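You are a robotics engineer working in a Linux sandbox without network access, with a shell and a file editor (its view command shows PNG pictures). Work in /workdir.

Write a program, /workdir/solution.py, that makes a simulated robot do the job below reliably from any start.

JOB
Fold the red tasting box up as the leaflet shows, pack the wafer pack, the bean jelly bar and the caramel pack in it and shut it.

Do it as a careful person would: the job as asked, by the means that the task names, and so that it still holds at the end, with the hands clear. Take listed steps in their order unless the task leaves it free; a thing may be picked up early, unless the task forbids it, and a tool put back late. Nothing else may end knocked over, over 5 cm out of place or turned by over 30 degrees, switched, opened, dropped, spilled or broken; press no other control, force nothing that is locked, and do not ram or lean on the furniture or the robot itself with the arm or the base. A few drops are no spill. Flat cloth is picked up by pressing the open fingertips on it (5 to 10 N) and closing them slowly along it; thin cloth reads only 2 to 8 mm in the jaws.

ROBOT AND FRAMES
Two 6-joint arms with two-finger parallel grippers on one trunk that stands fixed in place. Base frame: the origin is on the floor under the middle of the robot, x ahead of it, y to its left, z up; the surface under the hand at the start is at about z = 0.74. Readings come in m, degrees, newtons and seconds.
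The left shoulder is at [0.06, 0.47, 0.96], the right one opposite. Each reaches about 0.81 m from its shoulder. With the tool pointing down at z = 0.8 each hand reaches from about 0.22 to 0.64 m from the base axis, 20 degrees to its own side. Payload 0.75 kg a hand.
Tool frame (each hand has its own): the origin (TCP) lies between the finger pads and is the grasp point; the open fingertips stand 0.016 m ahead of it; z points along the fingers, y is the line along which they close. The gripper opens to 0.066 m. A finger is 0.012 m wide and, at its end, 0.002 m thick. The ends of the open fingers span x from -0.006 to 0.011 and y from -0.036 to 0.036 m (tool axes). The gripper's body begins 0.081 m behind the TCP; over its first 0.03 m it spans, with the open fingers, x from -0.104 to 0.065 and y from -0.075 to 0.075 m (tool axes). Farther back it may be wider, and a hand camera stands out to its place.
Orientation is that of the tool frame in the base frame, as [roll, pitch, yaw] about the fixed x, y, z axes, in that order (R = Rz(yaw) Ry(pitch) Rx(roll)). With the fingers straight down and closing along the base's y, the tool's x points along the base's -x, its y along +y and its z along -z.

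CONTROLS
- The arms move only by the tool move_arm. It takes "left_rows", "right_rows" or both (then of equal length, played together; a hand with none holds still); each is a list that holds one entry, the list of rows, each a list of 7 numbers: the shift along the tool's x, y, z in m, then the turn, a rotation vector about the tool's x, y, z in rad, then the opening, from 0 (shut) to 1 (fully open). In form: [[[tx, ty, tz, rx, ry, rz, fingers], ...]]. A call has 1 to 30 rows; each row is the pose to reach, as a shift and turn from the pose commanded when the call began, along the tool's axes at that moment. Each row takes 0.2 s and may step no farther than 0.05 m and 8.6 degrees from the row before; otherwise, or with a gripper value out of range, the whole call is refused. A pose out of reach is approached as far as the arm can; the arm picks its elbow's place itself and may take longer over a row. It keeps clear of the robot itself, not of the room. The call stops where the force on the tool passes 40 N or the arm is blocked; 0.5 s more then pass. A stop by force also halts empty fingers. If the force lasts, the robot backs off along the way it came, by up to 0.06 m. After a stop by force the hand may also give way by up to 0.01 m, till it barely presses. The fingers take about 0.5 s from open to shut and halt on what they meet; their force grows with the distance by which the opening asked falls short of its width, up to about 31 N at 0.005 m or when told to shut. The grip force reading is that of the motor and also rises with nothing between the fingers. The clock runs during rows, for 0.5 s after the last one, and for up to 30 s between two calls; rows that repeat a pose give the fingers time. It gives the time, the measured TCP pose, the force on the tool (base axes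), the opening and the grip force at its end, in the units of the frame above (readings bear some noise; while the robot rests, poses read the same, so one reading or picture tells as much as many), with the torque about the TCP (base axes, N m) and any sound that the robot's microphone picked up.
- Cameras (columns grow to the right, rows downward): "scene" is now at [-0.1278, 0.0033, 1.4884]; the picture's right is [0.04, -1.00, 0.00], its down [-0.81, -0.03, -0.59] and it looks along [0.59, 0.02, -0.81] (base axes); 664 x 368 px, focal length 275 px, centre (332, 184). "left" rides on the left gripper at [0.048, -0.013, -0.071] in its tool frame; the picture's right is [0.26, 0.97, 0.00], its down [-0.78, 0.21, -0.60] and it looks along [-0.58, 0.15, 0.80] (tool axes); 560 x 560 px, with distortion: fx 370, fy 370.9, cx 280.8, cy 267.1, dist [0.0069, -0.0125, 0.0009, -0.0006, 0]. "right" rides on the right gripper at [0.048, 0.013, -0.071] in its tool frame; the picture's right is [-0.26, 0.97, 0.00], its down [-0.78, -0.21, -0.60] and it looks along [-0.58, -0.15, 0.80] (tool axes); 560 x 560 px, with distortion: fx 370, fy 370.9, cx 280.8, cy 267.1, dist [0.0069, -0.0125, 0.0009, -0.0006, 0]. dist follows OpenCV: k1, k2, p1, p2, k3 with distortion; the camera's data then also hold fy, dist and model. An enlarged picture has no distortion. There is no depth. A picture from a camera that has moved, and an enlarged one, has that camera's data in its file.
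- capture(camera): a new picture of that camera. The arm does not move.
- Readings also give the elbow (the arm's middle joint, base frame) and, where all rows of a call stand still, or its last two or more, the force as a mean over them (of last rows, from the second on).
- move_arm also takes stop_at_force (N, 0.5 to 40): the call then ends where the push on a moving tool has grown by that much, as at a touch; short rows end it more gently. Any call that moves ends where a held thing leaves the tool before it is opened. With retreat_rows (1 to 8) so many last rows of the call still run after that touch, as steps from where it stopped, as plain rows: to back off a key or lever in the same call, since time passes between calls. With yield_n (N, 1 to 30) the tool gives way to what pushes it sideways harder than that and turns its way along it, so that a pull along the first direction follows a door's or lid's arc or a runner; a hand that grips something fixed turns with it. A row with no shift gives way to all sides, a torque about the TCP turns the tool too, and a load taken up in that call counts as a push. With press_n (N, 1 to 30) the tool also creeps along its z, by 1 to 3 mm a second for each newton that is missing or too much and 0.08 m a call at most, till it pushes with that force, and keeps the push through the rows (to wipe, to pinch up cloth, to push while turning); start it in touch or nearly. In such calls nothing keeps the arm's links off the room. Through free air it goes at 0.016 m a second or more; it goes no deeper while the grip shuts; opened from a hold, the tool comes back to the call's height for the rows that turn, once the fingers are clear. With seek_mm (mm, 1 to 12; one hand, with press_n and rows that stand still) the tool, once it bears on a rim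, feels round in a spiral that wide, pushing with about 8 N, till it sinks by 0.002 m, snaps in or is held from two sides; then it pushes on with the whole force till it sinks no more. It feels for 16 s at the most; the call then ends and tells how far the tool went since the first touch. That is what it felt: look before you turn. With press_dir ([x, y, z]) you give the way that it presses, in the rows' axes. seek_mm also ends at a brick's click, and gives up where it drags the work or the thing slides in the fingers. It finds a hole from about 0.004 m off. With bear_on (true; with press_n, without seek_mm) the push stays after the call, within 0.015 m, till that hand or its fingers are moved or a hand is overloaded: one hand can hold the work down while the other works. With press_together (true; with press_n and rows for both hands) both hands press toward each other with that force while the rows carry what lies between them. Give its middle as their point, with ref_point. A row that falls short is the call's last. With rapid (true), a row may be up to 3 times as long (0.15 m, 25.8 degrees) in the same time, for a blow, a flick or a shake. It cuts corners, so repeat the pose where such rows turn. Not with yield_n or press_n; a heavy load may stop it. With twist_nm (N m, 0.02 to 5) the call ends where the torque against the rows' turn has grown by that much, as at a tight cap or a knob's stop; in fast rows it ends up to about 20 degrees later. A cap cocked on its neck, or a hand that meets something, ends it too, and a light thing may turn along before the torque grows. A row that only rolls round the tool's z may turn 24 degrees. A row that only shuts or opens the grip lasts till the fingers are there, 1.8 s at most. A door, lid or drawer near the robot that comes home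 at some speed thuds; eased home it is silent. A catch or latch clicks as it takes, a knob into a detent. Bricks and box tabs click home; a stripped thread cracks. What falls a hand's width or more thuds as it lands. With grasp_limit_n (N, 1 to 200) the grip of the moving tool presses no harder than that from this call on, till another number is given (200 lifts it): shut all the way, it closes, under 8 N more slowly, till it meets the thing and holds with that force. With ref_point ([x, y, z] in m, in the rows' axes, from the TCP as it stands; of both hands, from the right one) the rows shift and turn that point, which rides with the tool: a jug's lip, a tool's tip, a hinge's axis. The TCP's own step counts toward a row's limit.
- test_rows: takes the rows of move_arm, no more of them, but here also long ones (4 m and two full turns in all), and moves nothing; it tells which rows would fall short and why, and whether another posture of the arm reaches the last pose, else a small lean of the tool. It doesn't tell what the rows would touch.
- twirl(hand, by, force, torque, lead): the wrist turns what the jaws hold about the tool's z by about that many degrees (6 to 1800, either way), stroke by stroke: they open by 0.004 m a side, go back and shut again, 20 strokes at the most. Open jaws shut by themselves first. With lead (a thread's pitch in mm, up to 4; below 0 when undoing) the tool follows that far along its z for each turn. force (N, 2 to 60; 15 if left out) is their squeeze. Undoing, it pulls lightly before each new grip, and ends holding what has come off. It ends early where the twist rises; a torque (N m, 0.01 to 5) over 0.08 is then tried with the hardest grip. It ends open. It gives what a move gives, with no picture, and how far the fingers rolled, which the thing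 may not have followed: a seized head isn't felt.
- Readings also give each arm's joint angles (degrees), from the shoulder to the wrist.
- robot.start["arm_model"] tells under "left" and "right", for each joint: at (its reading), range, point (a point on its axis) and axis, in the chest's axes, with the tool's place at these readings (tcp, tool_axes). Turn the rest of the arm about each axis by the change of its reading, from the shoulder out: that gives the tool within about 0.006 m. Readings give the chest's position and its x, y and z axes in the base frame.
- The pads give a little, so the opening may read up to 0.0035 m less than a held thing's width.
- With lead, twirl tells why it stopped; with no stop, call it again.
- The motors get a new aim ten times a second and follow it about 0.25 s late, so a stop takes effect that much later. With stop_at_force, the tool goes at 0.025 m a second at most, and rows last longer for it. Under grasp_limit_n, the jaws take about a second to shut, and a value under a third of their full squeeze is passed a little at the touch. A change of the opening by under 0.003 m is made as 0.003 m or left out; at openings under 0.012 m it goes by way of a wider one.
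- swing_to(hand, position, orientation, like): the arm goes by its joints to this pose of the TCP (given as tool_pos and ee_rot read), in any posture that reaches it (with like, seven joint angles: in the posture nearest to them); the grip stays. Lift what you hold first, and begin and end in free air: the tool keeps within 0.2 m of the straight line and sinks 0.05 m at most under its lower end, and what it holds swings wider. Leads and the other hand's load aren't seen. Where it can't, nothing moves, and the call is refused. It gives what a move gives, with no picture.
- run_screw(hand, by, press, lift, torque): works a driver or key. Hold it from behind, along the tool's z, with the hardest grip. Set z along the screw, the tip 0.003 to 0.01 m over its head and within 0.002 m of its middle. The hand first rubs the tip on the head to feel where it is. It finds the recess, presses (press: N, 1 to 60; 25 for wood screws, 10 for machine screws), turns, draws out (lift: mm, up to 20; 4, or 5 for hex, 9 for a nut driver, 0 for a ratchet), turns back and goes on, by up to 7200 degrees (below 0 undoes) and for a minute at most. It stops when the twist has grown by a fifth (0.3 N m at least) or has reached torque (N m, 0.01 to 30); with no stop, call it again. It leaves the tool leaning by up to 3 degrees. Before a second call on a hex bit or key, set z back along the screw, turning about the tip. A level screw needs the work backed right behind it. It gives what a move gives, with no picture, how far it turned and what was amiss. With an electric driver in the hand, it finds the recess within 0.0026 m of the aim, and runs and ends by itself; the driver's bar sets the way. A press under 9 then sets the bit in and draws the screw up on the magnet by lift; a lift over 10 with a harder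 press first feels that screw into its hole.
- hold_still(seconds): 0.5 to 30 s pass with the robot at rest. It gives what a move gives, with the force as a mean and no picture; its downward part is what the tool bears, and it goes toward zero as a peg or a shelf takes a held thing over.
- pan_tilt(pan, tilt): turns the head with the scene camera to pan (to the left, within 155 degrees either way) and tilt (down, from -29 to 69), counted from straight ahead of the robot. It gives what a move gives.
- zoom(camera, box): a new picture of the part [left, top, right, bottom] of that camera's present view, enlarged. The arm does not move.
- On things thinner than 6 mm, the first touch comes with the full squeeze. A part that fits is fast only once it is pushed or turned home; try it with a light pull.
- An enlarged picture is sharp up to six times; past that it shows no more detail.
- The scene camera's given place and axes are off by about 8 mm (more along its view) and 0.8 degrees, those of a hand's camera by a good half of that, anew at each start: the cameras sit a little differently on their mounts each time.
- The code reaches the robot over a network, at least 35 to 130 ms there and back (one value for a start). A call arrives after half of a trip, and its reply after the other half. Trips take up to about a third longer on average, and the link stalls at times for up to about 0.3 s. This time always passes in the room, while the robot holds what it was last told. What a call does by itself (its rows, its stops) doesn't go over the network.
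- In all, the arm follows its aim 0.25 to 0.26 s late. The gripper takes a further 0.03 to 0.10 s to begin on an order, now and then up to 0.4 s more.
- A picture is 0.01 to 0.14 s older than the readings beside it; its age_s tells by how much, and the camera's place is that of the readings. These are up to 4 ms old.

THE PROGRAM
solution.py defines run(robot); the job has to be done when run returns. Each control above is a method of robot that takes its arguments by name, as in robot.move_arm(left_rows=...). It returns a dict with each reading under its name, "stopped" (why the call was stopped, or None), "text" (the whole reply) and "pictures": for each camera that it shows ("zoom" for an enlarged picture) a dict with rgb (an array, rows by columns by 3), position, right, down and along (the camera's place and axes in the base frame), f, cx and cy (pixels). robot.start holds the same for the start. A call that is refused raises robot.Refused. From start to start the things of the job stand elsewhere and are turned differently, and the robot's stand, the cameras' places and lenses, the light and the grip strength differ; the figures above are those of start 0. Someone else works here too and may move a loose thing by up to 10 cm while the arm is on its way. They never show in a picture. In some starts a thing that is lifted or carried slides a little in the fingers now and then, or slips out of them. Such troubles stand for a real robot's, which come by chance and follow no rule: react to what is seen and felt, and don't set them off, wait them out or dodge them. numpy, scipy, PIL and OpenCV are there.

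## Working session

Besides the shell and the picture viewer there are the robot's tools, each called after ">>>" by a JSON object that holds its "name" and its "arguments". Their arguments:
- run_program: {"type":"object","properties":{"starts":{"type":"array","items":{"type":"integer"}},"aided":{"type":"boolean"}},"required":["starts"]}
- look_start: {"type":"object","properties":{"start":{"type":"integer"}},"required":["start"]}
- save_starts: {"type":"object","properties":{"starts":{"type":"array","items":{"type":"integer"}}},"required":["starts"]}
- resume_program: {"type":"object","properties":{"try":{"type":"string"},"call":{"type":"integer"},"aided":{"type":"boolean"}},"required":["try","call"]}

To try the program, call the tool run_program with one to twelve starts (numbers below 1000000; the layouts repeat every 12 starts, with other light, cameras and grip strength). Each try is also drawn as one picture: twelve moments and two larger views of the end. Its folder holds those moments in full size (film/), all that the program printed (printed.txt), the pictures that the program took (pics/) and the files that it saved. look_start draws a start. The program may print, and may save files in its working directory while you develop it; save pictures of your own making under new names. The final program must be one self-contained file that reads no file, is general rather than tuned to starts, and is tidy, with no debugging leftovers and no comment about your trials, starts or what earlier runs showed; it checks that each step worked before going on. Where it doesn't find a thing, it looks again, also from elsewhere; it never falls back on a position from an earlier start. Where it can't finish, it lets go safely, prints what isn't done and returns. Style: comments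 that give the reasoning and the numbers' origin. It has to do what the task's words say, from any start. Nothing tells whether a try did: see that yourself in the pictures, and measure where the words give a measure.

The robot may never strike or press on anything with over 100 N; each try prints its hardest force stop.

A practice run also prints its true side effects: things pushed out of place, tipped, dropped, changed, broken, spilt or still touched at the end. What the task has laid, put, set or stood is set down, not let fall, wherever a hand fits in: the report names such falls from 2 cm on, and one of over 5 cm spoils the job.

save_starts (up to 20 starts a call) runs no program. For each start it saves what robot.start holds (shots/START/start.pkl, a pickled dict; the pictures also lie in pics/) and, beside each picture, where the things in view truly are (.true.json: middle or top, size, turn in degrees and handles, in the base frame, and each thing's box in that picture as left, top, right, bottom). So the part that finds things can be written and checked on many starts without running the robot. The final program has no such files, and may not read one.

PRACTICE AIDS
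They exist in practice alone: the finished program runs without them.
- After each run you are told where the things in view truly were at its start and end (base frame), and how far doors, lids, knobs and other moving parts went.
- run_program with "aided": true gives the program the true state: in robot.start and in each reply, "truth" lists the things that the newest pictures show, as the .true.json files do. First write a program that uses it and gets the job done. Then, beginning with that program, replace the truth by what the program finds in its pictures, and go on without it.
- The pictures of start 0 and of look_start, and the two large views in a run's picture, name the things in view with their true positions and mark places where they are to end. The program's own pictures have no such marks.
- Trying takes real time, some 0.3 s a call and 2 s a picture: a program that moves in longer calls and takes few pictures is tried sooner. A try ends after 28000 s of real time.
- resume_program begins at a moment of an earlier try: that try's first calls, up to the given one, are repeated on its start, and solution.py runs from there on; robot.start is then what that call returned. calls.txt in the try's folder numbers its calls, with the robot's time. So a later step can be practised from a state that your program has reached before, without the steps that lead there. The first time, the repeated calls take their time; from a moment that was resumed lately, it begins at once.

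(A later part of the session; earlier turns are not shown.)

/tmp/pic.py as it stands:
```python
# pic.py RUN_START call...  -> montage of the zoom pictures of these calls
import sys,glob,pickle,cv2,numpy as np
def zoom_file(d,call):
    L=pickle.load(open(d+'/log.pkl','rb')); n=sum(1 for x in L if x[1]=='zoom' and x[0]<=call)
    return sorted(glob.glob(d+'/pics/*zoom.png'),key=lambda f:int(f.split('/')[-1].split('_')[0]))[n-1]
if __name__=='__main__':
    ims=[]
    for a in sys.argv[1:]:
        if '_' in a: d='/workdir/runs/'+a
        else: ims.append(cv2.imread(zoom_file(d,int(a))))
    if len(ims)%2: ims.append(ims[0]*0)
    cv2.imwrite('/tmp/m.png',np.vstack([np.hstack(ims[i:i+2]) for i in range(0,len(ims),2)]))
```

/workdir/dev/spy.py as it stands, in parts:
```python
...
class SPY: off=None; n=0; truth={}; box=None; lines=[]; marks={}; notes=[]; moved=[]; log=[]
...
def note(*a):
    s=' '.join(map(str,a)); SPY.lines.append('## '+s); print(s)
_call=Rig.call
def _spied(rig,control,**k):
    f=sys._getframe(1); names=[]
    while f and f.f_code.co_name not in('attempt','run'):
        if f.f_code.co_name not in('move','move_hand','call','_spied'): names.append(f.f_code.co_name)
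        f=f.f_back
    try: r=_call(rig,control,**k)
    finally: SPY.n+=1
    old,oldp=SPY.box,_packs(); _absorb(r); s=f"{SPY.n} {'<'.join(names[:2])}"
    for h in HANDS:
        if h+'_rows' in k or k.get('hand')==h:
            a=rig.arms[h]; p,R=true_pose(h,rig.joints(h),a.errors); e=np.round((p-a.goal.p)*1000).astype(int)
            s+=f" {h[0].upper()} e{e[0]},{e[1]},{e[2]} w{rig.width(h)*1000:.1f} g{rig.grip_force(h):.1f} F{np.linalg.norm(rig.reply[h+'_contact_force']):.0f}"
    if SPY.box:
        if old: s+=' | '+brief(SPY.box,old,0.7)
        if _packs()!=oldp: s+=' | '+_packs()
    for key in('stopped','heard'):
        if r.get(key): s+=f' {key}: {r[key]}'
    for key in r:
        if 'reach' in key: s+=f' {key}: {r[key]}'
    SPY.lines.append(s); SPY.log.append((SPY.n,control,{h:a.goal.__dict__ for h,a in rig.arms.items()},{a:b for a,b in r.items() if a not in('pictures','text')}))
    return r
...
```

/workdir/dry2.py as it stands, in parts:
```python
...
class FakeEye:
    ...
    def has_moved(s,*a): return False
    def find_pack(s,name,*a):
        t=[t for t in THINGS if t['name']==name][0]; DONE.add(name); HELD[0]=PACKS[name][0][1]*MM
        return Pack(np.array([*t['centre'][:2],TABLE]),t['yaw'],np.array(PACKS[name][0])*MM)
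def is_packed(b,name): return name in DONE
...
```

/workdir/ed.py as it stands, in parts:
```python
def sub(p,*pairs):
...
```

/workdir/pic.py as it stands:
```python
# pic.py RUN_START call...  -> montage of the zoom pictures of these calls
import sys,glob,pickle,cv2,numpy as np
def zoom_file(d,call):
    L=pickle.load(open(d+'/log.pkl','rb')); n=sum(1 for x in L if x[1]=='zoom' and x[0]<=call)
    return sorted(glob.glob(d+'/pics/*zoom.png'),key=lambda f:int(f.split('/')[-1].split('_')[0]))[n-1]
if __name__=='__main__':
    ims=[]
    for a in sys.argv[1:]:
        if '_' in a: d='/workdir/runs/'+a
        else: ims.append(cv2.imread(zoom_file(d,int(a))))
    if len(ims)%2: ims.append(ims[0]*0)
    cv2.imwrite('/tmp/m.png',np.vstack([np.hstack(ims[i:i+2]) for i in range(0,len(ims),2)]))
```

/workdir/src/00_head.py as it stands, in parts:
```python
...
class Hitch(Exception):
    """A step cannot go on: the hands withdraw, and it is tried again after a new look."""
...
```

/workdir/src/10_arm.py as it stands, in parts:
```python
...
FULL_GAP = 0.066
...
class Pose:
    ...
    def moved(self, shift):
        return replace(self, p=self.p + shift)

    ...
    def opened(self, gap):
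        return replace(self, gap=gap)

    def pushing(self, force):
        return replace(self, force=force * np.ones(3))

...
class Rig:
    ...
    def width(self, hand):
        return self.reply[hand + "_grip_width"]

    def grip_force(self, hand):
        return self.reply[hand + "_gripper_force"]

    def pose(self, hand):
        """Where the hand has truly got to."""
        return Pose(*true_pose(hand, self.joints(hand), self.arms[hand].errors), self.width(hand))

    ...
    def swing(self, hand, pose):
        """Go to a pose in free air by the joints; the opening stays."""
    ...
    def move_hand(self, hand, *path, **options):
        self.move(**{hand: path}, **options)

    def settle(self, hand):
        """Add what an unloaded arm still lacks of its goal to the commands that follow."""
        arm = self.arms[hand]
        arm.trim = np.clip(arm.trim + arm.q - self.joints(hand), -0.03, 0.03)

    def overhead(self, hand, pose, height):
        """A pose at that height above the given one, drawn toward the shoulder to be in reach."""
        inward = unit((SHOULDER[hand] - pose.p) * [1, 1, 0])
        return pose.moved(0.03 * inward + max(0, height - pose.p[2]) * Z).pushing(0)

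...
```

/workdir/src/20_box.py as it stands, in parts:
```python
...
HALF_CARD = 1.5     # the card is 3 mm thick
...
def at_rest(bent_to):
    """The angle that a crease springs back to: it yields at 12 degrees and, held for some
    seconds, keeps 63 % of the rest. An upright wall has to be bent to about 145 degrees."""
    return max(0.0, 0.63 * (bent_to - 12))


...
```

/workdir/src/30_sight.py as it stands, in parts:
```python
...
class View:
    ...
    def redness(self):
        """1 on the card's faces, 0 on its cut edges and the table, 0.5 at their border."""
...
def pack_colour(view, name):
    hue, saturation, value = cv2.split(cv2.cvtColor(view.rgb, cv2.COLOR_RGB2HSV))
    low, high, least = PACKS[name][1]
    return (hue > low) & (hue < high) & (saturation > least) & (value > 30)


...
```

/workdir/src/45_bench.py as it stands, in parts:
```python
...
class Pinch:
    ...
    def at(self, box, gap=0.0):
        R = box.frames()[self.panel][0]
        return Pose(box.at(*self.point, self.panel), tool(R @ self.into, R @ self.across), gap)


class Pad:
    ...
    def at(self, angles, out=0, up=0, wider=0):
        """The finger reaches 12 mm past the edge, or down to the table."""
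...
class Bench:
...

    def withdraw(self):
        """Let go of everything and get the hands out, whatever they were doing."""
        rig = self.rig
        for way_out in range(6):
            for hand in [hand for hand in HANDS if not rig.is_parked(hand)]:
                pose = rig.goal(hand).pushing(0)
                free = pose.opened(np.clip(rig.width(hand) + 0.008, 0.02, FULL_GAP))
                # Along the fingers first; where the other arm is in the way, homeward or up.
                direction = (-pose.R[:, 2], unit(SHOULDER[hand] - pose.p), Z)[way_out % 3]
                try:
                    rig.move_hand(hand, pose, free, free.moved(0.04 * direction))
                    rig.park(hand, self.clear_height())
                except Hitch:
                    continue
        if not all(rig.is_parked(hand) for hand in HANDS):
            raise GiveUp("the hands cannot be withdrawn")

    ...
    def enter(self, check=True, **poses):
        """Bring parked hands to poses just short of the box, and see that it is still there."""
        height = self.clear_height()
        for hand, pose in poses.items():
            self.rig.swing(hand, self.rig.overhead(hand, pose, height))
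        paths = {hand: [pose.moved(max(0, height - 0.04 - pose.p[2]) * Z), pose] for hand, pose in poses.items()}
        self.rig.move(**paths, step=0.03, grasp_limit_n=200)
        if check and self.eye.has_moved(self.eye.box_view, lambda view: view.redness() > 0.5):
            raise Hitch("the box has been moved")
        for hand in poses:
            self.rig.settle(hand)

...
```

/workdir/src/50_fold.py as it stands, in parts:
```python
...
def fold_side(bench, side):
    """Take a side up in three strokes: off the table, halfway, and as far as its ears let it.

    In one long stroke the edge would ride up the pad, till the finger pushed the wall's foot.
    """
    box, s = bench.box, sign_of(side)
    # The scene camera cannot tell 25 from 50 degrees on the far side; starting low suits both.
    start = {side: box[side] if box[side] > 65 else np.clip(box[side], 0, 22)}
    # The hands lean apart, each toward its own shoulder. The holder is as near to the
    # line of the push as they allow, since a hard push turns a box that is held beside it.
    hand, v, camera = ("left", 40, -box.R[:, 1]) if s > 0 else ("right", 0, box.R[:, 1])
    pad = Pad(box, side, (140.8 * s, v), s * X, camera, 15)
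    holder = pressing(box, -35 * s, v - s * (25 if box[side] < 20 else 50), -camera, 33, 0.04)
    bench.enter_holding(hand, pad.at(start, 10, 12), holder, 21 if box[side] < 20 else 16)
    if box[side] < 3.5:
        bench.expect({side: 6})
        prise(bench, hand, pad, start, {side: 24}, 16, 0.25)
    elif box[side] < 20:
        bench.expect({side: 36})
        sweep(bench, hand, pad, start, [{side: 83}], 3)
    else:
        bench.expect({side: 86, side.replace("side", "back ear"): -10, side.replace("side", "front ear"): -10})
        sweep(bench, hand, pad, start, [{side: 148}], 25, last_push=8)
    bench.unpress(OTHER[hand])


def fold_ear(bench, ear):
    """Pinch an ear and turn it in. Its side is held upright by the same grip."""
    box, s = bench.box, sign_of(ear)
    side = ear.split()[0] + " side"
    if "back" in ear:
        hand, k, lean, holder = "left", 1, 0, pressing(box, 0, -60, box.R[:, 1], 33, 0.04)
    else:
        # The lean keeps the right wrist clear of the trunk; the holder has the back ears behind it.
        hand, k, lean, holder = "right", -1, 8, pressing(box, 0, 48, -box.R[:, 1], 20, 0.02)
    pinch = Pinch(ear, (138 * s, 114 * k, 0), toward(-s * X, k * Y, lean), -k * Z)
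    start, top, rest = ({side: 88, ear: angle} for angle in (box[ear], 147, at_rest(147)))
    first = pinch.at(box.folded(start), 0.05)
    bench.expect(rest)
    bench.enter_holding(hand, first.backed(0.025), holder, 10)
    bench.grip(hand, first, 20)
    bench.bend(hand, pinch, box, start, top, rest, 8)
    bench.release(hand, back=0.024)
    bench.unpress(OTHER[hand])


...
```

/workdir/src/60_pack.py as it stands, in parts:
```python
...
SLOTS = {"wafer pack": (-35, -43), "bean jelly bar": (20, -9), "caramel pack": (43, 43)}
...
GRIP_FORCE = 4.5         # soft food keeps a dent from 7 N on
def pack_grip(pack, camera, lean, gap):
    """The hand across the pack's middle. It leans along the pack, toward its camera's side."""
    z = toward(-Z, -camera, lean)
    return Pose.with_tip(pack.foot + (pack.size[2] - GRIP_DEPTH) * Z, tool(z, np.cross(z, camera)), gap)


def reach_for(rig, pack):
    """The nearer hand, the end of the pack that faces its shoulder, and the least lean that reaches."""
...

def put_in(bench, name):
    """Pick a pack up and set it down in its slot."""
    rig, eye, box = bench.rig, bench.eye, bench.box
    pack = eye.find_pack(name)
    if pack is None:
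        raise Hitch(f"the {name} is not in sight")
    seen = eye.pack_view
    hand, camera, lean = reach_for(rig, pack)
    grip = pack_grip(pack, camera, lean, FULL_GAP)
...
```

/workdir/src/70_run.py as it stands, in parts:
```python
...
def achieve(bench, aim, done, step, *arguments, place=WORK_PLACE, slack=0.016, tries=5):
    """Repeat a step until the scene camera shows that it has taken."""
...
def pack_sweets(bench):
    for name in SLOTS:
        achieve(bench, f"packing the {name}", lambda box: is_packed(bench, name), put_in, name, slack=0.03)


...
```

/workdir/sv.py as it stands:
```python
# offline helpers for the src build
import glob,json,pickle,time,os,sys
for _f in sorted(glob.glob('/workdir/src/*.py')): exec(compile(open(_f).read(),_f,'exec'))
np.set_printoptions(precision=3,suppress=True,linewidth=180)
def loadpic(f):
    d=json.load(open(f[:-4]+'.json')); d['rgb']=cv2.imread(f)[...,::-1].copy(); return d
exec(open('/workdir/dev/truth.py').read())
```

```bash
cd /workdir && python3 - <<'E'
import re,glob
for d in sorted(glob.glob('runs/059_*')):
    out=[];cur=None
    for l in open(d+'/log.txt'):
        if l.startswith('=='): cur=[l[3:].strip().replace("('"," ").replace("',)","")[:22],0,0]; out.append(cur)
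        elif cur:
            for h,F in re.findall(r'([LR]) e\S+ w\S+ g\S+ F(\d+)',l): cur[1+(h=='R')]=max(cur[1+(h=='R')],int(F))
    print(d[-6:],[tuple(o) for o in out if max(o[1:])>=30])
E
sed -n '/== put_in/,$p' runs/059_start1/log.txt | grep -v "swing\|park\|^cpu" | cut -c1-170
```

```text
start0 [('fold_side  far side', 29, 31), ('raise_front ()', 30, 29)]
start1 [('fold_side  near side', 30, 24), ('fold_side  far side', 29, 30)]
start2 [('fold_side  near side', 30, 30), ('fold_side  near side', 30, 28), ('fold_side  far side', 29, 40)]
start3 [('fold_side  far side', 28, 33), ('raise_front ()', 30, 28)]
start4 []
start5 [('fold_side  far side', 28, 33), ('fold_side  far side', 25, 32), ('raise_front ()', 32, 29)]
== put_in ('wafer pack',)
425 window<zoom | 378,8,0.0 
426 window<zoom | 378,8,0.0 
428 send<put_in R e-1,0,-3 w65.4 g0.1 F3 | 378,8,0.1 
429 window<has_moved | 378,8,0.1 
430 send<grip R e0,1,1 w65.4 g0.1 F4 | 378,8,0.1 
431 send<grip R e0,-1,-1 w45.8 g3.5 F9 | 378,8,0.1 
432 send<put_in R e0,0,2 w45.8 g2.9 F7 | 378,8,0.1  | wa613,-233,44,-3 be329,-254,10,-39 ca553,384,9,27
433 send<put_in R e-1,-1,1 w45.8 g2.5 F15 | 378,8,0.1  | wa343,7,84,90 be329,-254,10,-39 ca553,384,9,27
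434 send<put_in R e2,0,0 w45.9 g3.7 F7 | 378,8,0.1  | wa338,8,13,90 be329,-254,10,-39 ca553,384,9,27
435 send<put_in R e1,1,2 w51.8 g0.0 F6 | 378,8,0.1 
438 window<zoom | 378,8,0.0 
## 438 put_in>383,13,0.9 
== put_in ('bean jelly bar',)
439 window<zoom | 378,8,0.0 
440 window<zoom | 378,8,0.0 
442 send<put_in R e0,-1,0 w65.8 g0.1 F5 | 378,8,0.0 
443 window<has_moved | 378,8,0.0 
444 send<grip R e-1,-1,0 w65.8 g0.2 F3 | 378,8,0.0 
445 send<grip R e-2,0,-3 w33.9 g3.5 F2 | 378,8,0.0  | wa338,8,13,90 be327,-257,10,-39 ca553,384,9,27
446 send<put_in R e0,0,-1 w33.9 g3.2 F7 | 378,8,0.0  | wa338,8,13,90 be329,-256,42,-39 ca553,384,9,27
447 send<put_in R e-4,-25,-5 w33.9 g2.7 F20 | 378,8,0.1  | wa338,8,13,90 be395,-10,81,92 ca553,384,9,27
448 send<put_in R e-1,1,-2 w33.9 g3.6 F21 | 378,8,0.1  | wa338,8,13,90 be399,16,87,92 ca553,384,9,27
449 send<put_in R e5,0,3 w33.9 g2.8 F10 | 378,8,0.1  | wa331,8,13,89 be376,14,19,91 ca553,384,9,27
450 send<put_in R e2,0,1 w39.8 g0.2 F6 | 374,8,-0.1  | wa325,8,13,88 be376,14,13,90 ca553,384,9,27
453 window<zoom | 374,8,-0.2 
## 453 put_in>378,13,0.4 
== put_in ('caramel pack',)
454 window<zoom | 374,8,-0.2 
455 window<zoom | 374,8,-0.2 
457 send<put_in L e-2,1,0 w65.8 g0.0 F3 | 374,8,-0.1 
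458 window<has_moved | 374,8,-0.1 
459 send<grip L e1,0,1 w65.8 g0.0 F4 | 374,8,-0.1 
460 send<grip L e0,0,-2 w43.7 g4.8 F4 | 374,8,-0.1  | wa325,8,13,88 be376,14,13,90 ca552,385,9,27
461 send<put_in L e0,0,0 w43.7 g4.9 F7 | 374,8,-0.1  | wa325,8,13,88 be376,14,13,90 ca553,385,41,27
462 send<put_in L e103,153,17 w43.7 g5.6 F18 | 374,8,-0.2  | wa325,8,13,88 be376,14,13,90 ca522,165,101,-91
463 send<put_in L e-1,-3,-1 w43.7 g5.0 F26 | 374,8,-0.1  | wa325,8,13,88 be376,14,13,90 ca416,10,83,-91
464 send<put_in L e4,3,-2 w43.7 g5.0 F6 | 374,8,-0.2  | wa325,8,13,88 be376,14,13,90 ca421,15,13,-90
465 send<put_in L e2,3,2 w49.8 g0.0 F7 | 374,8,-0.1 F=89 | wa325,8,13,88 be371,14,13,91 ca421,15,12,-90
468 window<zoom | 373,8,-0.2 
## 468 put_in>378,13,0.6 
== shut ()
471 send<enter L e0,1,-1 w49.8 g0.0 F4 R e-1,-1,0 w4.2 g0.1 F4 | 373,7,-0.2  | wa325,7,13,88 be371,14,13,91 ca421,15,12,-90
472 window<has_moved | 373,7,-0.2 
473 send<press R e-1,0,0 w2.2 g0.0 F18 | 374,8,-0.0 ff=91 fr=90 | wa325,8,13,89 be371,15,13,91 ca422,16,12,-90
474 send<shut L e0,-3,4 w49.8 g0.0 F6 | 374,9,0.0 fb=90 bk=90 lid=60 | wa326,8,13,89 be371,15,13,91 ca422,16,12,-90
475 send<shut R e0,1,2 w30.6 g0.1 F4 | 374,9,-0.0 nb=90 ff=90 fr=90 lid=64 fl=72
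476 send<shut L e-1,-1,-1 w49.8 g0.0 F11 | 374,9,-0.1 
477 send<press L e-1,1,-1 w49.4 g0.0 F15 | 374,9,-0.0  | wa325,8,13,89 be371,15,13,91 ca422,16,12,-90
478 send<shut R e0,3,3 w30.2 g0.4 F12 | 374,9,-0.0 lid=66 fl=85
479 send<shut R e0,3,2 w27.5 g0.5 F5 | 374,9,-0.0 lid=68 fl=97
480 send<shut R e-1,3,1 w25.0 g0.9 F5 | 374,9,-0.0 lid=71 fl=111
481 send<shut R e-1,3,2 w25.0 g1.3 F5 | 374,9,-0.0 lid=75 | wa325,8,13,88 be371,15,13,91 ca422,16,12,-90
482 send<shut R e-1,3,1 w25.0 g1.3 F4 | 374,9,-0.0 lid=81 fl=108
483 send<shut R e0,0,0 w27.8 g0.8 F5 | 374,9,-0.0 lid=85 fl=92
484 send<shut R e-1,-1,-5 w45.1 g0.5 F10 | 374,9,-0.1 lid=90 fl=90
485 send<shut R e-2,-1,-5 w45.3 g1.2 F6 | 374,9,-0.1 lid=95 fl=85
486 send<shut R e-2,-1,-3 w45.4 g1.9 F15 | 374,9,-0.1 
487 wait<shut | 374,9,-0.0 
488 send<unpress L e0,1,0 w49.8 g0.2 F6 | 374,9,-0.1  | wa326,8,13,88 be371,15,13,91 ca422,16,12,-90
489 send<unpress R e1,1,1 w45.0 g0.0 F6 | 374,9,-0.1 
494 window<zoom | 374,9,-0.0 
## 494 shut>378,15,0.5 N=105 in=7 bk=90 lid=94 fl=86 ERR N+15 in-92
```

```bash
cd /workdir && cat src/30_sight*
```

```text
# ---------------------------------------------------------------- seeing the box

class View:
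    """A picture and its camera. The lenses' distortion is under half a pixel and is left out."""

    def __init__(self, picture):
        self.rgb = picture["rgb"].astype(np.float32)
        self.p = np.array(picture["position"], float)
        self.R = Rotation.from_matrix(np.transpose([picture[k] for k in ("right", "down", "along")])).as_matrix()
        self.f = np.array([picture["f"], picture.get("fy", picture["f"])])
        self.centre = np.array([picture["cx"], picture["cy"]]) - 0.5

    def corrected(self, error):
        """The view with its camera shifted by error[:3] and turned by error[3:] (base axes)."""
        other = copy.copy(self)
        other.p, other.R = self.p + error[:3], rotation(error[3:]) @ self.R
        return other

    def project(self, points):
        local = (points - self.p) @ self.R
        return self.centre + self.f * local[..., :2] / local[..., 2:]

    def on_plane(self, pixels, height):
        """Where the rays of these pixels meet a level plane."""
        rays = np.insert((pixels - self.centre) / self.f, 2, 1, axis=-1) @ self.R.T
        return self.p + rays * (height - self.p[2]) / np.minimum(rays[..., 2:], -0.05)

    def redness(self):
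        """1 on the card's faces, 0 on its cut edges and the table, 0.5 at their border."""
        chroma = (self.rgb[..., 0] - self.rgb[..., 1]) / (self.rgb.sum(axis=2) + 20)
        red = chroma[chroma > 0.15]
        if red.size < 500:
            return np.zeros_like(chroma)
        # Half card and half bright table give 0.45 of the card's chroma.
        return np.interp(chroma / np.median(red), (0.05, 0.45, 0.9), (0, 0.5, 1)).astype(np.float32)


def largest_blob(mask):
    joined = cv2.morphologyEx(mask.astype(np.uint8), cv2.MORPH_CLOSE, np.ones((7, 7), np.uint8))
    count, labels, stats, _ = cv2.connectedComponentsWithStats(joined)
    if count < 2:
        return np.zeros(mask.shape, bool)
    return labels == 1 + np.argmax(stats[1:, cv2.CC_STAT_AREA])


def centroid(image):
    return np.array(ndimage.center_of_mass(image))[::-1]


def jacobian(residuals, deltas):
    """Central differences with steps of about a pixel, which the default ones would not see."""
    return lambda x: np.column_stack([(residuals(x + d) - residuals(x - d)) / (2 * d.sum())
                                      for d in np.diag(deltas)])


class Pattern:
    """The cutting pattern as maps (4 cells to the mm) and as short pieces of cut edge."""
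    CELLS, CORNER = 4, np.array([-250, -330])

    def __init__(self):
        self.outlines = [np.array(panel[3], float) for panel in PANELS.values()]
        self.panel = np.zeros((800 * self.CELLS, 500 * self.CELLS), np.uint8)
        slots = [np.array(SLOT, float), np.array(mirrored(SLOT), float)]
        for number, outline in [*enumerate(self.outlines, 1), *((0, slot) for slot in slots)]:
            cv2.fillPoly(self.panel, [np.round(16 * self.cell(outline)).astype(np.int32)], number, shift=4)
        card = (self.panel > 0).astype(np.uint8)
        self.distance = (cv2.distanceTransform(1 - card, cv2.DIST_L2, 5)
                         - cv2.distanceTransform(card, cv2.DIST_L2, 5)) / self.CELLS
        pieces = [(0, np.insert(slot, 2, HALF_CARD, axis=1), Z) for slot in slots]
        for number, outline in enumerate(self.outlines):
            for a, b in zip(outline, np.roll(outline, -1, axis=0)):
                outward = unit([b[1] - a[1], a[0] - b[0], 0])
                ends = np.linspace(a, b, 2 + int(np.linalg.norm(b - a) / 8))
                for c, d in zip(ends, ends[1:]):
                    if self.panel_at((c + d) / 2 + outward[:2]) == 0:
                        # The red of the faces bleeds over half of the edge's thickness.
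                        corners = [(*c, -0.7), (*d, -0.7), (*d, 0.7), (*c, 0.7)]
                        pieces.append((number, corners, outward))
        self.owner, self.pieces, self.outward = (np.array(column) for column in zip(*pieces))

    def cell(self, points):
        return (points - self.CORNER) * self.CELLS - 0.5

    def panel_at(self, points):
        cell = np.clip(np.round(self.cell(points)), 0, np.array(self.panel.shape[::-1]) - 1).astype(int)
        return self.panel[cell[..., 1], cell[..., 0]]

    def distance_at(self, points):
        """Millimetres from the blank's outline, below 0 inside it."""
        return ndimage.map_coordinates(self.distance, self.cell(points).T[::-1], order=1, mode="nearest")

    def draw(self, box, view):
        """The redness that this box would show: all faces, less the cut edges in sight."""
        R, p = (np.array(column) for column in zip(*box.frames().values()))
        height, width = view.rgb.shape[:2]
        canvas = np.zeros((2 * height, 2 * width), np.uint8)

        def fine(points):
            return np.round(16 * (2 * view.project(points) + 0.5)).astype(np.int32)

        for i, outline in enumerate(self.outlines):
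            for face in (-HALF_CARD, HALF_CARD):
                corners = p[i] + np.insert(outline, 2, face, axis=1) @ R[i].T * MM
                cv2.fillPoly(canvas, [fine(corners)], 255, shift=4)
        pieces = p[self.owner, None] + np.einsum("nij,nkj->nki", R[self.owner], self.pieces) * MM
        middles = pieces.mean(axis=1)
        facing = np.einsum("nij,nj,ni->n", R[self.owner], self.outward, view.p - middles) > 0
        # A piece is hidden where its ray to the camera passes through another panel.
        start = np.einsum("kij,nki->nkj", R, middles[facing, None] - p) / MM
        end = np.einsum("kij,ki->kj", R, view.p - p) / MM
        share = start[..., 2:] / (start[..., 2:] - end[:, 2:])
        crossed = self.panel_at((start + share * (end - start))[..., :2]) == np.arange(1, len(R) + 1)
        crossed &= (share[..., 0] > 0) & (share[..., 0] < 1) & (self.owner[facing, None] != np.arange(len(R)))
        cv2.fillPoly(canvas, list(fine(pieces[facing][~crossed.any(axis=1)])), 0, shift=4)
        return cv2.resize(canvas, (width, height), interpolation=cv2.INTER_AREA).astype(np.float32) / 255


class BoxFit:
    """Finds the box's place and crease angles that best explain one scene picture."""

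    def __init__(self, pattern, view):
        self.pattern, self.view = pattern, view
        redness = view.redness()
        # The leaflet's drawings are red too, but they are small and apart from the box.
        self.blob = largest_blob(redness > 0.5)
        self.seen = redness * ndimage.binary_dilation(self.blob, iterations=3)
        # A pack says nothing about the card that it hides.
        packs = np.any([pack_colour(view, name) for name in PACKS], axis=0).astype(np.uint8)
        packs = cv2.morphologyEx(cv2.morphologyEx(packs, cv2.MORPH_OPEN, np.ones((3, 3), np.uint8)),
                                 cv2.MORPH_CLOSE, np.ones((21, 21), np.uint8))
        self.weight = 1 - cv2.dilate(packs, np.ones((5, 5), np.uint8)).astype(np.float32)
        # Nor does the robot's own trunk, which hides the table up to 0.22 m ahead.
        self.weight *= view.on_plane(np.indices(packs.shape).T.swapaxes(0, 1)[..., ::-1], TABLE)[..., 0] > 0.226

    def difference(self, box, blur=1.0):
        return cv2.GaussianBlur((self.pattern.draw(box, self.view) - self.seen) * self.weight, (0, 0), blur)

    def cost(self, box, blur=1.0):
        return cv2.norm(self.difference(box, blur), cv2.NORM_L2SQR)

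    def mismatch(self, box):
        """The share of the box's picture that is not explained, thin lines apart."""
        return np.count_nonzero(np.abs(self.difference(box, 2.0)) > 0.5) / max(1, np.count_nonzero(self.blob))

    def relocate(self, box, turns):
        """Try these turns of the box, each with its centroid laid on the one seen."""
        tried = []
        for turn in turns:
            place = box.place + [0, 0, turn]
            for _ in range(2):
                drawn = self.pattern.draw(Box(*place, box.angles), self.view)
                seen, now = self.view.on_plane(np.array([centroid(self.seen), centroid(drawn + 1e-9)]), TABLE)
                place[:2] += (seen - now)[:2]
            tried.append(Box(*place, box.angles))
        return min(tried, key=lambda b: self.cost(b, 4.0))

    def scan(self, box, creases):
        """Try each of these creases over its whole range, the others staying as they are.

        A panel can show nearly the same outline at two angles, so the best three
        valleys are each searched to the bottom, and the one expected gets a head start.
        """
        for name in creases:
            def cost(angle, blur=1.0):
                return self.cost(box.folded({name: angle}), blur) + 0.3 * abs(angle - box[name])
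            angles = np.arange(-32 if "ear" in name[-3:] else -4, 125, 4)
            costs = np.array([cost(angle, 2.0) for angle in angles])
            valleys = [i for i in np.argsort(costs) if costs[i] <= costs[max(0, i - 1):i + 2].min()][:3]
            close = [box[name]] + [angles[i] + k for i in valleys for k in range(-3, 4)]
            box = box.folded({name: float(min(close, key=cost))})
        return box

    def refine(self, box, blur, creases):
        """Gauss-Newton steps; a weak spring keeps hidden creases at their present angle."""
        start = np.array([*box.place, *(box[name] for name in creases)])
        deltas = blur * np.array([MM, MM, 0.4] + [2.0] * len(creases))
        spring = np.array([0, 0, 0] + [0.1] * len(creases)) * deltas ** 2

        def made(x):
            return Box(*x[:3], {**box.angles, **dict(zip(creases, x[3:]))})

        def image(x):
            return self.difference(made(x), blur).ravel()

        def total(x):
            return self.cost(made(x), blur) + spring @ ((x - start) / deltas) ** 2

        x = start
        for _ in range(4):
            J = np.array([(image(x + d) - image(x - d)) / 2 for d in np.diag(deltas)])
            step = -np.linalg.solve(J @ J.T + np.diag(spring + 1e-3), J @ image(x) + spring * (x - start) / deltas)
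            x = min((x + k * step * deltas for k in (0, 0.5, 1, 2)), key=total)
            if np.abs(step).max() < 0.15:
                break
        return made(x)

    def fit(self, guess, creases):
        """The box near this guess. The creases named may have any angle; others stay flat or locked."""
        free = [name for name in CREASES if name in creases or guess[name] not in (0, LOCKED_TRAY.get(name))]

        def polished(box):
            return self.refine(self.refine(box, 2.0, free), 1.0, free)

        nearest = polished(self.refine(guess, 4.0, creases))
        if not creases:
            return nearest
        tried = [nearest]
        for box in (guess, nearest):
            box = self.refine(self.scan(box, creases), 2.5, creases)
            tried.append(polished(self.scan(box, creases)))
        return min(tried, key=self.cost)


def camera_error(pattern, view, blank, spread, expected=(0,) * 6):
    """The camera's error that lays the flat blank's outline on the one seen.

    `spread` is how far its place and direction may be from those expected. Returns the
    error, its information matrix and the outline's median misfit in pixels.
    """
    red = (cv2.GaussianBlur(view.redness(), (0, 0), 0.8) > 0.5).astype(np.uint8)
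    # The black fingers hide part of the card, and their edges are not its outline.
    dark = ((view.rgb.max(axis=2) < 75) & (red == 0)).astype(np.uint8)
    usable = cv2.dilate(cv2.morphologyEx(dark, cv2.MORPH_OPEN, np.ones((9, 9), np.uint8)),
                        np.ones((15, 15), np.uint8)) == 0
    # Small red patches are the leaflet's drawings.
    _, labels, stats, _ = cv2.connectedComponentsWithStats(red)
    areas = stats[:, cv2.CC_STAT_AREA]
    small = (areas < 0.25 * areas[1:].max(initial=0))[labels] & (red > 0)
    usable = np.pad((usable & ~ndimage.binary_dilation(small, iterations=2))[4:-4, 4:-4], 4)
    contours = [c[:, 0] for c in cv2.findContours(red, cv2.RETR_LIST, cv2.CHAIN_APPROX_NONE)[0] if len(c) > 60]
    outline = np.vstack(contours + [np.zeros((0, 2), int)])
    outline = outline[usable[outline[:, 1], outline[:, 0]]]
    if len(outline) < 200:
        return np.zeros(6), np.zeros((6, 6)), np.inf
    grid = 8 * np.argwhere(usable[::8, ::8])[:, ::-1]
    inside = 2.0 * red[grid[:, 1], grid[:, 0]] - 1
    spread = np.repeat(spread, 3)

    def misfit(error, pixels):
        moved = view.corrected(error)
        points = moved.on_plane(pixels, TABLE + 2 * HALF_CARD * MM)
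        scale = moved.f[0] * MM / ((points - moved.p) @ moved.R[:, 2])
        return pattern.distance_at(((points - blank.p) @ blank.R)[:, :2] / MM) * scale

    def by_area(error):
        return np.r_[np.maximum(misfit(error, grid) * inside, 0), 4 * (error - expected) / spread]

    def by_outline(error):
        return np.r_[misfit(error, outline), 0.5 * (error - expected) / spread]

    # The areas pull in from afar; the outline then gives the precision.
    error, deltas = np.array(expected, float), [2e-4] * 3 + [5e-4] * 3
    for residuals, scale in ((by_area, 15), (by_outline, 5), (by_outline, 1.5)):
        error = least_squares(residuals, error, jacobian(residuals, deltas), loss="cauchy",
                              f_scale=scale, x_scale=spread, max_nfev=30).x
    rest = np.abs(by_outline(error))
    J = jacobian(by_outline, deltas)(error)[rest < 2]
    # Neighbouring outline pixels err alike: about twenty of them count as one.
    return error, J.T @ J / 20, np.median(rest)


# ---------------------------------------------------------------- seeing the packs

# name: length, width and height in mm; the wrapper's range of hue and its least saturation
PACKS = {
    "wafer pack": ((125, 46, 21), (38, 62, 0.48)),
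    "bean jelly bar": ((110, 34, 20), (80, 155, 0.30)),
    "caramel pack": ((85, 44, 19), (195, 240, 0.30)),
}


def pack_colour(view, name):
    hue, saturation, value = cv2.split(cv2.cvtColor(view.rgb, cv2.COLOR_RGB2HSV))
    low, high, least = PACKS[name][1]
    return (hue > low) & (hue < high) & (saturation > least) & (value > 30)


@dataclass
class Pack:
    """A pack: the middle of its underside, the turn of its length, and its size as it lies."""
    foot: np.ndarray
    yaw: float
    size: np.ndarray
    misfit: float = 0.0

    @property
    def along(self):
        return toward(X, Y, self.yaw)

    def corners(self):
        unit_box = np.array([(x, y, z) for x in (-0.5, 0.5) for y in (-0.5, 0.5) for z in (0, 1)])
        return self.foot + (unit_box * self.size) @ turned(Z, self.yaw).T


def fit_pack(view, pixels, size, height):
    """The block of this size, lying at this height, whose picture has these pixels' hull."""
    directions = np.array([toward(X, Y, a)[:2] for a in range(0, 360, 10)]).T
    reach = (pixels @ directions).max(axis=0)
    points = view.on_plane(pixels, height + size[2] / 2)[:, :2]
    along = np.linalg.eigh(np.cov(points.T))[1][:, 1]
    per_pixel = np.linalg.norm(view.p - [*points[0], height]) / view.f[0] / MM

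    def made(x):
        return Pack(np.array([x[0] * MM, x[1] * MM, height]), x[2], size)

    def residuals(x):
        # x[3] is how much of the border the colour test takes away.
        drawn = (view.project(made(x).corners()) @ directions).max(axis=0)
        return np.r_[(drawn - reach) * per_pixel - x[3], 3 * (x[3] - 0.5 * per_pixel)]

    start = [*points.mean(axis=0) / MM, np.degrees(np.arctan2(along[1], along[0])), 0]
    result = least_squares(residuals, start, loss="soft_l1", f_scale=0.7)
    return replace(made(result.x), misfit=np.abs(result.fun).mean())


def packs_in(view, name, height):
    """Each patch of this pack's colour, fitted as the pack lying flat or on its side."""
    length, width, thickness = np.array(PACKS[name][0]) * MM
    pixel = np.linalg.norm(view.p - view.on_plane(np.array(view.rgb.shape[1::-1]) / 2, height)) / view.f[0]
    # Thin lines of the same hue go; the patches that the print leaves are joined.
    mask = pack_colour(view, name).astype(np.uint8)
    mask = cv2.morphologyEx(mask, cv2.MORPH_OPEN, np.ones((2 + int(0.0015 / pixel),) * 2, np.uint8)) & mask
    joined = cv2.dilate(mask, np.ones((1 + int(0.008 / pixel),) * 2, np.uint8))
    count, labels = cv2.connectedComponents(joined)
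    found = []
    for label in range(1, count):
        pixels = np.argwhere((labels == label) & (mask > 0))[:, ::-1].astype(float)
        if 0.12 < len(pixels) * pixel ** 2 / (length * width) < 2.5:
            found += [fit_pack(view, pixels, np.array(size), height)
                      for size in ((length, width, thickness), (length, thickness, width))]
    return found


class Eye:
    """The scene camera, turned once toward the work and then left alone."""

    def __init__(self, rig):
        self.rig, self.pattern, self.error = rig, Pattern(), np.zeros(6)
        self.box_view = self.pack_view = None
        line = np.array([0.42, 0.08, TABLE]) - rig.robot.start["pictures"]["scene"]["position"]
        rig.call("pan_tilt", pan=float(np.degrees(np.arctan2(line[1], line[0]))),
                 tilt=float(np.degrees(np.arctan2(-line[2], np.hypot(*line[:2])))))
        self.whole = View(rig.call("capture", camera="scene")["pictures"]["scene"])

    def zoom(self, point, half_width):
        whole = self.whole.corrected(self.error)
        size = np.array(whole.rgb.shape[1::-1])
        half = size * min(0.5, half_width * whole.f[0] / ((point - whole.p) @ whole.R[:, 2]) / size[0])
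        middle = np.clip(whole.project(point), half, size - half)
        return self.window([*(middle - half).tolist(), *(middle + half).tolist()])

    def window(self, corners):
        view = View(self.rig.call("zoom", camera="scene", box=corners)["pictures"]["zoom"])
        view.corners = corners
        return view.corrected(self.error)

    def overview(self):
        """All of the table that the hands can reach."""
        return self.zoom(np.array([0.46, 0.08, TABLE]), 0.62)

    def find_blank(self):
        fit = BoxFit(self.pattern, self.overview())
        if np.count_nonzero(fit.blob) < 2000:
            raise Hitch("the blank is not in sight")
        blank = Box(*fit.view.on_plane(centroid(fit.seen), TABLE)[:2], 0)
        blank = fit.refine(fit.relocate(blank, range(-180, 180, 10)), 3.0, [])
        fit = BoxFit(self.pattern, self.zoom(blank.at(0, 70), 0.36))
        blank = fit.refine(blank, 2.0, [])
        if fit.mismatch(blank) > 0.05:
            raise Hitch("the red thing in sight is not the flat blank")
        return blank

    def calibrate(self, blank):
        """Correct the camera so that it sees the flat blank where it is known to be."""
        view = self.zoom(blank.at(0, 70), 0.34)
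        error, _, misfit = camera_error(self.pattern, view, blank, (0.010, np.radians(0.8)))
        if misfit > 1.3:
            raise Hitch("the scene camera's picture does not match the blank")
        self.error = np.r_[self.error[:3] + error[:3], rotation_vector(rotation(error[3:]) @ rotation(self.error[3:]))]

    def measure(self, guesses, creases):
        """The box as it is now. It is near one of the guesses, but for these creases."""
        for _ in range(3):
            aimed = guesses[0]
            self.box_view = self.zoom(aimed.at(0, 70, 20), 0.34)
            fit = BoxFit(self.pattern, self.box_view)
            if np.count_nonzero(fit.blob) < 2000:
                fit = BoxFit(self.pattern, self.overview())
                if np.count_nonzero(fit.blob) < 500:
                    raise GiveUp("the box is no longer in sight")
            box = min((fit.fit(guess, creases) for guess in guesses), key=fit.cost)
            if fit.mismatch(box) > 0.01:
                moved = [fit.fit(fit.relocate(guess, range(-60, 61, 6)), creases) for guess in guesses]
                box = min(box, *moved, key=fit.cost)
            if fit.mismatch(box) > 0.01:
                box = min(box, fit.fit(box, CREASES), key=fit.cost)
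            if box.distance_to(aimed) < 0.05:
                break
            guesses = [box]
        return box

    def has_moved(self, before, colour):
        """Whether a thing's colour now shows where it did not. The hands can only hide some."""
        after = self.window(before.corners)
        then, now = colour(before), colour(after)
        # The black fingers take on the colour of what they are near.
        now &= after.rgb.max(axis=2) > 0.6 * np.median(before.rgb[then].max(axis=1))
        new = now & ~ndimage.binary_dilation(ndimage.binary_closing(then, iterations=4) | then, iterations=4)
        return np.count_nonzero(ndimage.binary_opening(new, iterations=1)) > 150

    def find_pack(self, name, height=TABLE):
        """The pack on the part of the table that is in reach, or None."""
        def in_reach(pack):
            return (pack.foot[0] > 0.2 and pack.foot[1] > -0.45
                    and min(np.linalg.norm((pack.foot - s)[:2]) for s in SHOULDER.values()) < 0.85)
        rough = [pack for pack in packs_in(self.overview(), name, height) if in_reach(pack)]
        for guess in sorted(rough, key=lambda pack: pack.misfit)[:3]:
            pack = self.find_pack_near(name, guess.foot)
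            if pack:
                return pack
        return None

    def find_pack_near(self, name, foot):
        self.pack_view = self.zoom(foot, 0.2)
        near = [pack for pack in packs_in(self.pack_view, name, foot[2])
                if pack.misfit < 3.5 and np.linalg.norm(pack.foot - foot) < 0.08]
        return min(near, key=lambda pack: pack.misfit, default=None)
```

```bash
cd /workdir && cat src/40_calib* dev/truth.py; cat ed.py; sed -n 1,40p rp.py
```

```text
# ---------------------------------------------------------------- calibrating the arms

ROOM_PIVOT = np.array([0.42, 0.08, 0.0])    # the middle of the work; the room is turned about it


class Sighting:
    """A hand camera's picture of the flat blank, with the pose that the arm read."""

    def __init__(self, hand, read, view, blank):
        self.hand, self.read, self.view, self.blank = hand, read, view, blank
        self.q = inverse(hand, *read)

    def match(self, pattern, spread, expected=(0,) * 6):
        self.error, information, misfit = camera_error(pattern, self.view, self.blank, spread, expected)
        self.good = misfit < 1.3
        # The model of the arm leaves about 0.6 mm and 0.15 degrees unexplained.
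        floor = np.diag(np.repeat([0.0006, np.radians(0.15)], 3) ** 2)
        self.weight = np.zeros((6, 6))
        if self.good:
            self.weight = np.linalg.cholesky(np.linalg.inv(np.linalg.inv(information) + floor)).T

    def predicted(self, errors, room):
        """The camera's error that these errors of the arm and of the room would cause."""
        p, R = true_pose(self.hand, self.q, errors)
        lens = p + R @ (self.read[1].T @ (self.view.p - self.read[0]) + errors[12:15])
        back = rotation(-Z * room[2])
        lens = ROOM_PIVOT + back @ (lens - ROOM_PIVOT - [room[0], room[1], 0])
        return np.r_[lens - self.view.p, rotation_vector(back @ R @ rotation(errors[15:]) @ self.read[1].T)]


def sighting_postures(hand, blank, count=15):
    """Varied postures over the work in which the hand's camera faces the blank."""
    side = 1 if hand == "left" else -1
    chance, postures = np.random.default_rng(1), []
    for _ in range(40000):
        q = np.radians(chance.uniform([20, -10, 40, -70, 25, -165], [75, 55, 120, 70, 100, 165]))
        q[0] *= -side
        p, R, points, _ = forward(hand, q)
        # High over the packs, and short of the leaflet that stands behind the work.
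        if not (0.85 < p[2] < 0.96 and R[2, 2] < -0.75 and 0.27 < p[0] and max(p[0], points[3, 0]) < 0.48):
            continue
        # The camera's place, and the middle of what it sees past the fingers.
        lens, sight = p + R @ [0.048, -0.013 * side, -0.071], R @ unit([-0.36, 0.1 * side, 0.93])
        u, v, _ = blank.R.T @ (lens + sight * (TABLE - lens[2]) / min(sight[2], -0.1) - blank.p)
        if sight[2] < -0.7 and abs(u) < 0.09 and -0.13 < v < 0.25:
            postures.append(q)
            if len(postures) == count:
                break
    return sorted(postures, key=lambda q: q[5])


def take_sightings(rig, hand, blank):
    sightings = []
    for q in sighting_postures(hand, blank):
        try:
            rig.swing(hand, Pose(*forward(hand, q)[:2], FULL_GAP))
        except Hitch:
            continue
        rig.wait(0.5)
        view = View(rig.call("capture", camera=hand)["pictures"][hand])
        sightings.append(Sighting(hand, rig.read(hand), view, blank))
    rig.park(hand)
    return sightings


def fit_arms(sightings):
    """Each arm's errors, and the shift and turn that the scene camera's room needs.

    An arm has six joint offsets, and a shift and a turn each of its base and of its
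    camera's mount. Their spreads are those of the errors that this robot is said to have.
    """
    degree = np.radians(1)
    arm = np.repeat([3 * degree, 3 * degree, 0.003, 0.5 * degree, 0.004, 0.5 * degree], 3)
    spread = np.r_[arm, arm, 0.015, 0.015, 1.5 * degree]

    def parts(x):
        x = x * spread
        return {"left": x[:18], "right": x[18:36]}, x[36:]

    def residuals(x):
        errors, room = parts(x)
        return np.concatenate([s.weight @ (s.predicted(errors[s.hand], room) - s.error)
                               for s in sightings if s.good] + [x])

    return parts(least_squares(residuals, np.zeros(len(spread)), loss="soft_l1", f_scale=1.5).x)


def calibrate(rig, eye):
    """Calibrate both arms and the scene camera on the flat blank, and return the blank."""
    blank = eye.find_blank()
    eye.calibrate(blank)
    sightings = []
    for hand in HANDS:
        for _ in range(3):
            taken = take_sightings(rig, hand, blank)
            # They are worth nothing if someone has moved the blank in the meantime.
            now = Box(*eye.measure([blank], []).place)
            if now.distance_to(blank) < 0.003:
                sightings += taken
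                break
            blank = now
    # The first fit tells where to look in the pictures that were too far off to match.
    for sighting in sightings:
        sighting.match(eye.pattern, (0.02, np.radians(4)))
    errors, room = fit_arms(sightings)
    for sighting in sightings:
        sighting.match(eye.pattern, (0.005, np.radians(1)), sighting.predicted(errors[sighting.hand], room))
    errors, room = fit_arms(sightings)
    for hand in HANDS:
        misfits = [np.linalg.norm((s.predicted(errors[hand], room) - s.error)[:3])
                   for s in sightings if s.good and s.hand == hand]
        if len(misfits) < 7 or np.median(misfits) > 0.004:
            raise Hitch(f"the {hand} hand's pictures do not match the blank")
    for hand, arm in rig.arms.items():
        arm.errors = errors[hand]
    middle = ROOM_PIVOT + rotation(Z * room[2]) @ (blank.p - ROOM_PIVOT) + [room[0], room[1], 0]
    blank = Box(*middle[:2], blank.place[2] + np.degrees(room[2]))
    eye.calibrate(blank)
    return blank


_TRUE={'left side':'near side','right side':'far side','left back ear':'near back ear','right back ear':'far back ear','left front ear':'near front ear','right front ear':'far front ear','front wall':'front','wall top':'rim','inner wall':'inner','back wall':'back','lid':'lid','left lid wing':'near wing','right lid wing':'far wing','lid flap':'flap'}
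_MID={'near side':(-91.5,0),'far side':(91.5,0),'near back ear':(-116.8,78.2),'far back ear':(116.8,78.2),'near front ear':(-116.8,-78.2),'far front ear':(116.8,-78.2),'front':(0,-81.5),'rim':(0,-130.6),'inner':(0,-137.5),'back':(0,81.5),'lid':(0,130.6),'near wing':(-87.1,207.4),'far wing':(87.1,207.4),'flap':(0,283.6)}
SHORT=dict(zip(CREASES,'N F nb fb nf ff fr rim in bk lid nw fw fl'.split()))
def true_box(truth,old=None):
    b=Box(0,0,0,old.angles if old else None); piv={}
    for t in truth:
        n=_TRUE.get(t['name'][16:])
        if n: b.angles[n]=t['now']; piv[n]=t['pivot']
    if len(piv)<3: return Box(*old.place,b.angles) if old else None
    A=np.array([b.at(*_MID[n],0,n)[:2] for n in piv]); B=np.array([v[:2] for v in piv.values()]); a=A-A.mean(0); c=B-B.mean(0)
    th=np.degrees(np.arctan2((a[:,0]*c[:,1]-a[:,1]*c[:,0]).sum(),(a*c).sum()))
    return Box(*(B.mean(0)-turned(Z,th)[:2,:2]@A.mean(0)),th,b.angles)
def brief(b,other=None,tol=1.5):
    x,y,w=b.place
    return f'{x*1000:.0f},{y*1000:.0f},{w:.1f} '+' '.join(f'{SHORT[n]}={a:.0f}' for n,a in b.angles.items() if abs(a-(other[n] if other else 0))>tol)
def sub(p,*pairs):
    p=p if '/' in p else __import__('glob').glob('/workdir/src/'+p+'*')[0]; s=open(p).read()
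    for a,b in zip(pairs[::2],pairs[1::2]):
        if isinstance(a,tuple):
            i=s.index(a[0]); j=s.index(a[1],i) if a[1] else len(s); s=s[:i]+b+s[j:]
        else:
            assert a in s,(p,a); s=s.replace(a,b)
    open(p,'w').write(s)
# replay helpers: view of a look, truth box in the program's frame
exec(open('/workdir/sv.py').read())
from pic import zoom_file
def look(run,call,mark=None):
    d='/workdir/runs/'+run; M=pickle.load(open(d+'/marks.pkl','rb')); m=M[mark or call]
    v=View(loadpic(zoom_file(d,call))).corrected(np.array(m['eye'])); tb=None
    for n,c,g,r in pickle.load(open(d+'/log.pkl','rb')):
        if n>call: break
        if r.get('truth'): tb=true_box(r['truth'],tb)
    return v,Box(*m['place'],m['angles']),tb
def resid(fit,box):
    d=fit.difference(box,0.7); im=np.dstack([1-np.clip(d,0,1),1-np.abs(d),1-np.clip(-d,0,1)])  # red: drawn but not seen
    return (np.clip(im,0,1)*255*(0.8+0.2*fit.weight[...,None])).astype(np.uint8)
PAT=Pattern()
class Replay:
    "plays a run's logged replies back, whatever is asked"
    class Refused(Exception): pass
    def __init__(s,run):
        s.d='/workdir/runs/'+run; s.L=pickle.load(open(s.d+'/log.pkl','rb')); s.i=0
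        s.start=pickle.load(open(f"/workdir/shots/{int(run.split('start')[1])%12}/start.pkl",'rb'))
        s.F=sorted(glob.glob(s.d+'/pics/*.png'),key=lambda f:int(f.split('/')[-1].split('_')[0]))
        s.Z=[f for f in s.F if 'zoom' in f]
    def __getattr__(s,name):
        def f(**k):
            n,c,g,r=s.L[s.i]; s.i+=1; assert c==name,(n,c,name); r=dict(r)
            if name=='zoom': r['pictures']={'zoom':loadpic(s.Z.pop(0))}
            if name=='capture':
                f=[x for x in s.F if x.endswith(k['camera']+'.png') and not x.split('/')[-1].startswith('000')][0]; s.F.remove(f); r['pictures']={k['camera']:loadpic(f)}
            return r
        return f
```

```bash
cd /workdir && python3 - <<'E'
from ed import sub
sub('50',
'''    start, top, rest = ({side: 88, ear: angle} for angle in (box[ear], 147, at_rest(147)))
''','''    # The wrist's roll ends 12 degrees outward; the closing fingers draw in an ear that is farther.
    start, top, rest = ({side: 88, ear: angle} for angle in (max(box[ear], -12), 147, at_rest(147)))
''',
'''holder, 21 if box[side] < 20 else 16)''','''holder, np.interp(box[side], (3.5, 20), (21, 16)))''',
'''25, last_push=8)''','''25, last_push=7.5 + 0.5 * s)''')
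sub('60',('def put_in',None),'''def is_holding(rig, hand, pack):
    return abs(rig.width(hand) - pack.size[1]) < 0.008


def set_down(rig, hand, pack, *path):
    """Take a held pack along these poses till it bears, and let go with the jaws barely open."""
    rig.move_hand(hand, *path, path[-1].pushing(-1.5 * Z), step=0.01)
    free = path[-1].opened(pack.size[1] + 0.006)
    rig.move_hand(hand, free, free.moved(0.02 * Z), free.moved(0.08 * Z), step=0.015)


def put_in(bench, name):
    """Pick a pack up and set it down in its slot."""
    rig, eye, box = bench.rig, bench.eye, bench.box
    pack = eye.find_pack(name)
    if pack is None:
        raise Hitch(f"the {name} is not in sight")
    seen = eye.pack_view
    hand, camera, lean = reach_for(rig, pack)
    grip = pack_grip(pack, camera, lean, FULL_GAP)
    rig.swing(hand, rig.overhead(hand, grip, 0.87))
    rig.move_hand(hand, grip.moved(0.06 * Z), grip.moved(0.02 * Z))
    if eye.has_moved(seen, lambda view: pack_colour(view, name)):
        raise Hitch(f"the {name} has been moved")
    rig.settle(hand)
    bench.grip(hand, grip, GRIP_FORCE)
    if not is_holding(rig, hand, pack):
        raise Hitch(f"the {name} is not square in the fingers")
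    V = box.R[:, 1]
    lowered, slid = (pack_grip(replace(pack, foot=box.at(u, 3, HALF_CARD)), V if hand == "left" else -V, lean, 0)
                     for u in SLOTS[name])
    # The pack stays low over the table; the left hand takes it round the far side of the raised lid.
    points = [(150, 330, 115), (150, 60, 115)] if hand == "left" else [(0, -170, 85)]
    held = grip.opened(0)
    way = [held.moved(0.03 * Z), rig.overhead(hand, held, box.at(*points[0])[2]),
           *(replace(lowered, p=box.at(*point)) for point in points), lowered.moved(0.07 * Z)]
    try:
        rig.move_hand(hand, way[0], step=0.01)
        rig.move_hand(hand, *way[1:])
        if not is_holding(rig, hand, pack):
            raise Hitch(f"the {name} has slipped out")
        bench.check_unmoved()
        rig.settle(hand)
        set_down(rig, hand, pack, way[-1], lowered.moved(0.004 * Z), slid.moved(0.004 * Z), slid)
    except Hitch:
        if is_holding(rig, hand, pack) and rig.grip_force(hand) > 1:
            # It goes back to where it came from, by the way it came.
            nearest = np.argmin([np.linalg.norm(pose.p - rig.pose(hand).p) for pose in way])
            rig.move_hand(hand, *way[nearest::-1])
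            set_down(rig, hand, pack, held)
        raise


''')
sub('45','''        if check and self.eye.has_moved(self.eye.box_view, lambda view: view.redness() > 0.5):
            raise Hitch("the box has been moved")
''','''        if check:
            self.check_unmoved()
''','''    def withdraw(self):''','''    def check_unmoved(self):
        if self.eye.has_moved(self.eye.box_view, lambda view: view.redness() > 0.5):
            raise Hitch("the box has been moved")

    def withdraw(self):''')
sub('70','''    for name in SLOTS:
        achieve(bench, f"packing the {name}", lambda box: is_packed(bench, name), put_in, name, slack=0.03)
''','''    # The second round finds all in place, unless one pack has pushed another out.
    for name in 2 * list(SLOTS):
        achieve(bench, f"packing the {name}", lambda box: is_packed(bench, name), put_in, name, slack=0.03)
''')
sub('dev/spy.py','''SPY.lines.append('## '+s); print(s)''','''SPY.lines.append('## '+s); SPY.notes.append(s)''',
'''    finally:
        open(''','''    finally:
        from collections import Counter
        C=Counter(re.findall(r'(?m)^== (\\w+)','\\n'.join(SPY.lines))); N=dict(fold_side=6,fold_ear=4,overbend_wing=2,put_in=3,shift=4)
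        print('extra:',{k:v for k,v in C.items() if v>N.get(k,1)})
        open(''')
E
cat src/60_pack.py | tail -5; ./mk2 && python3 dry2.py 5 | tail
```

```text
            rig.move_hand(hand, *way[nearest::-1])
            set_down(rig, hand, pack, held)
        raise


1851 lines
fold_ear near back ear {'CMDplate': 18, 'hands': 11} lJ6=-160
fold_ear near front ear {} rJ6=165
overbend_wing near wing {'CMDplate': 16} 
raise_back {} lJ5=118 lJ6=167
put_in caramel pack {'lean l': 5} 
The box is folded, packed and shut.
calls 336 rows 1685
```

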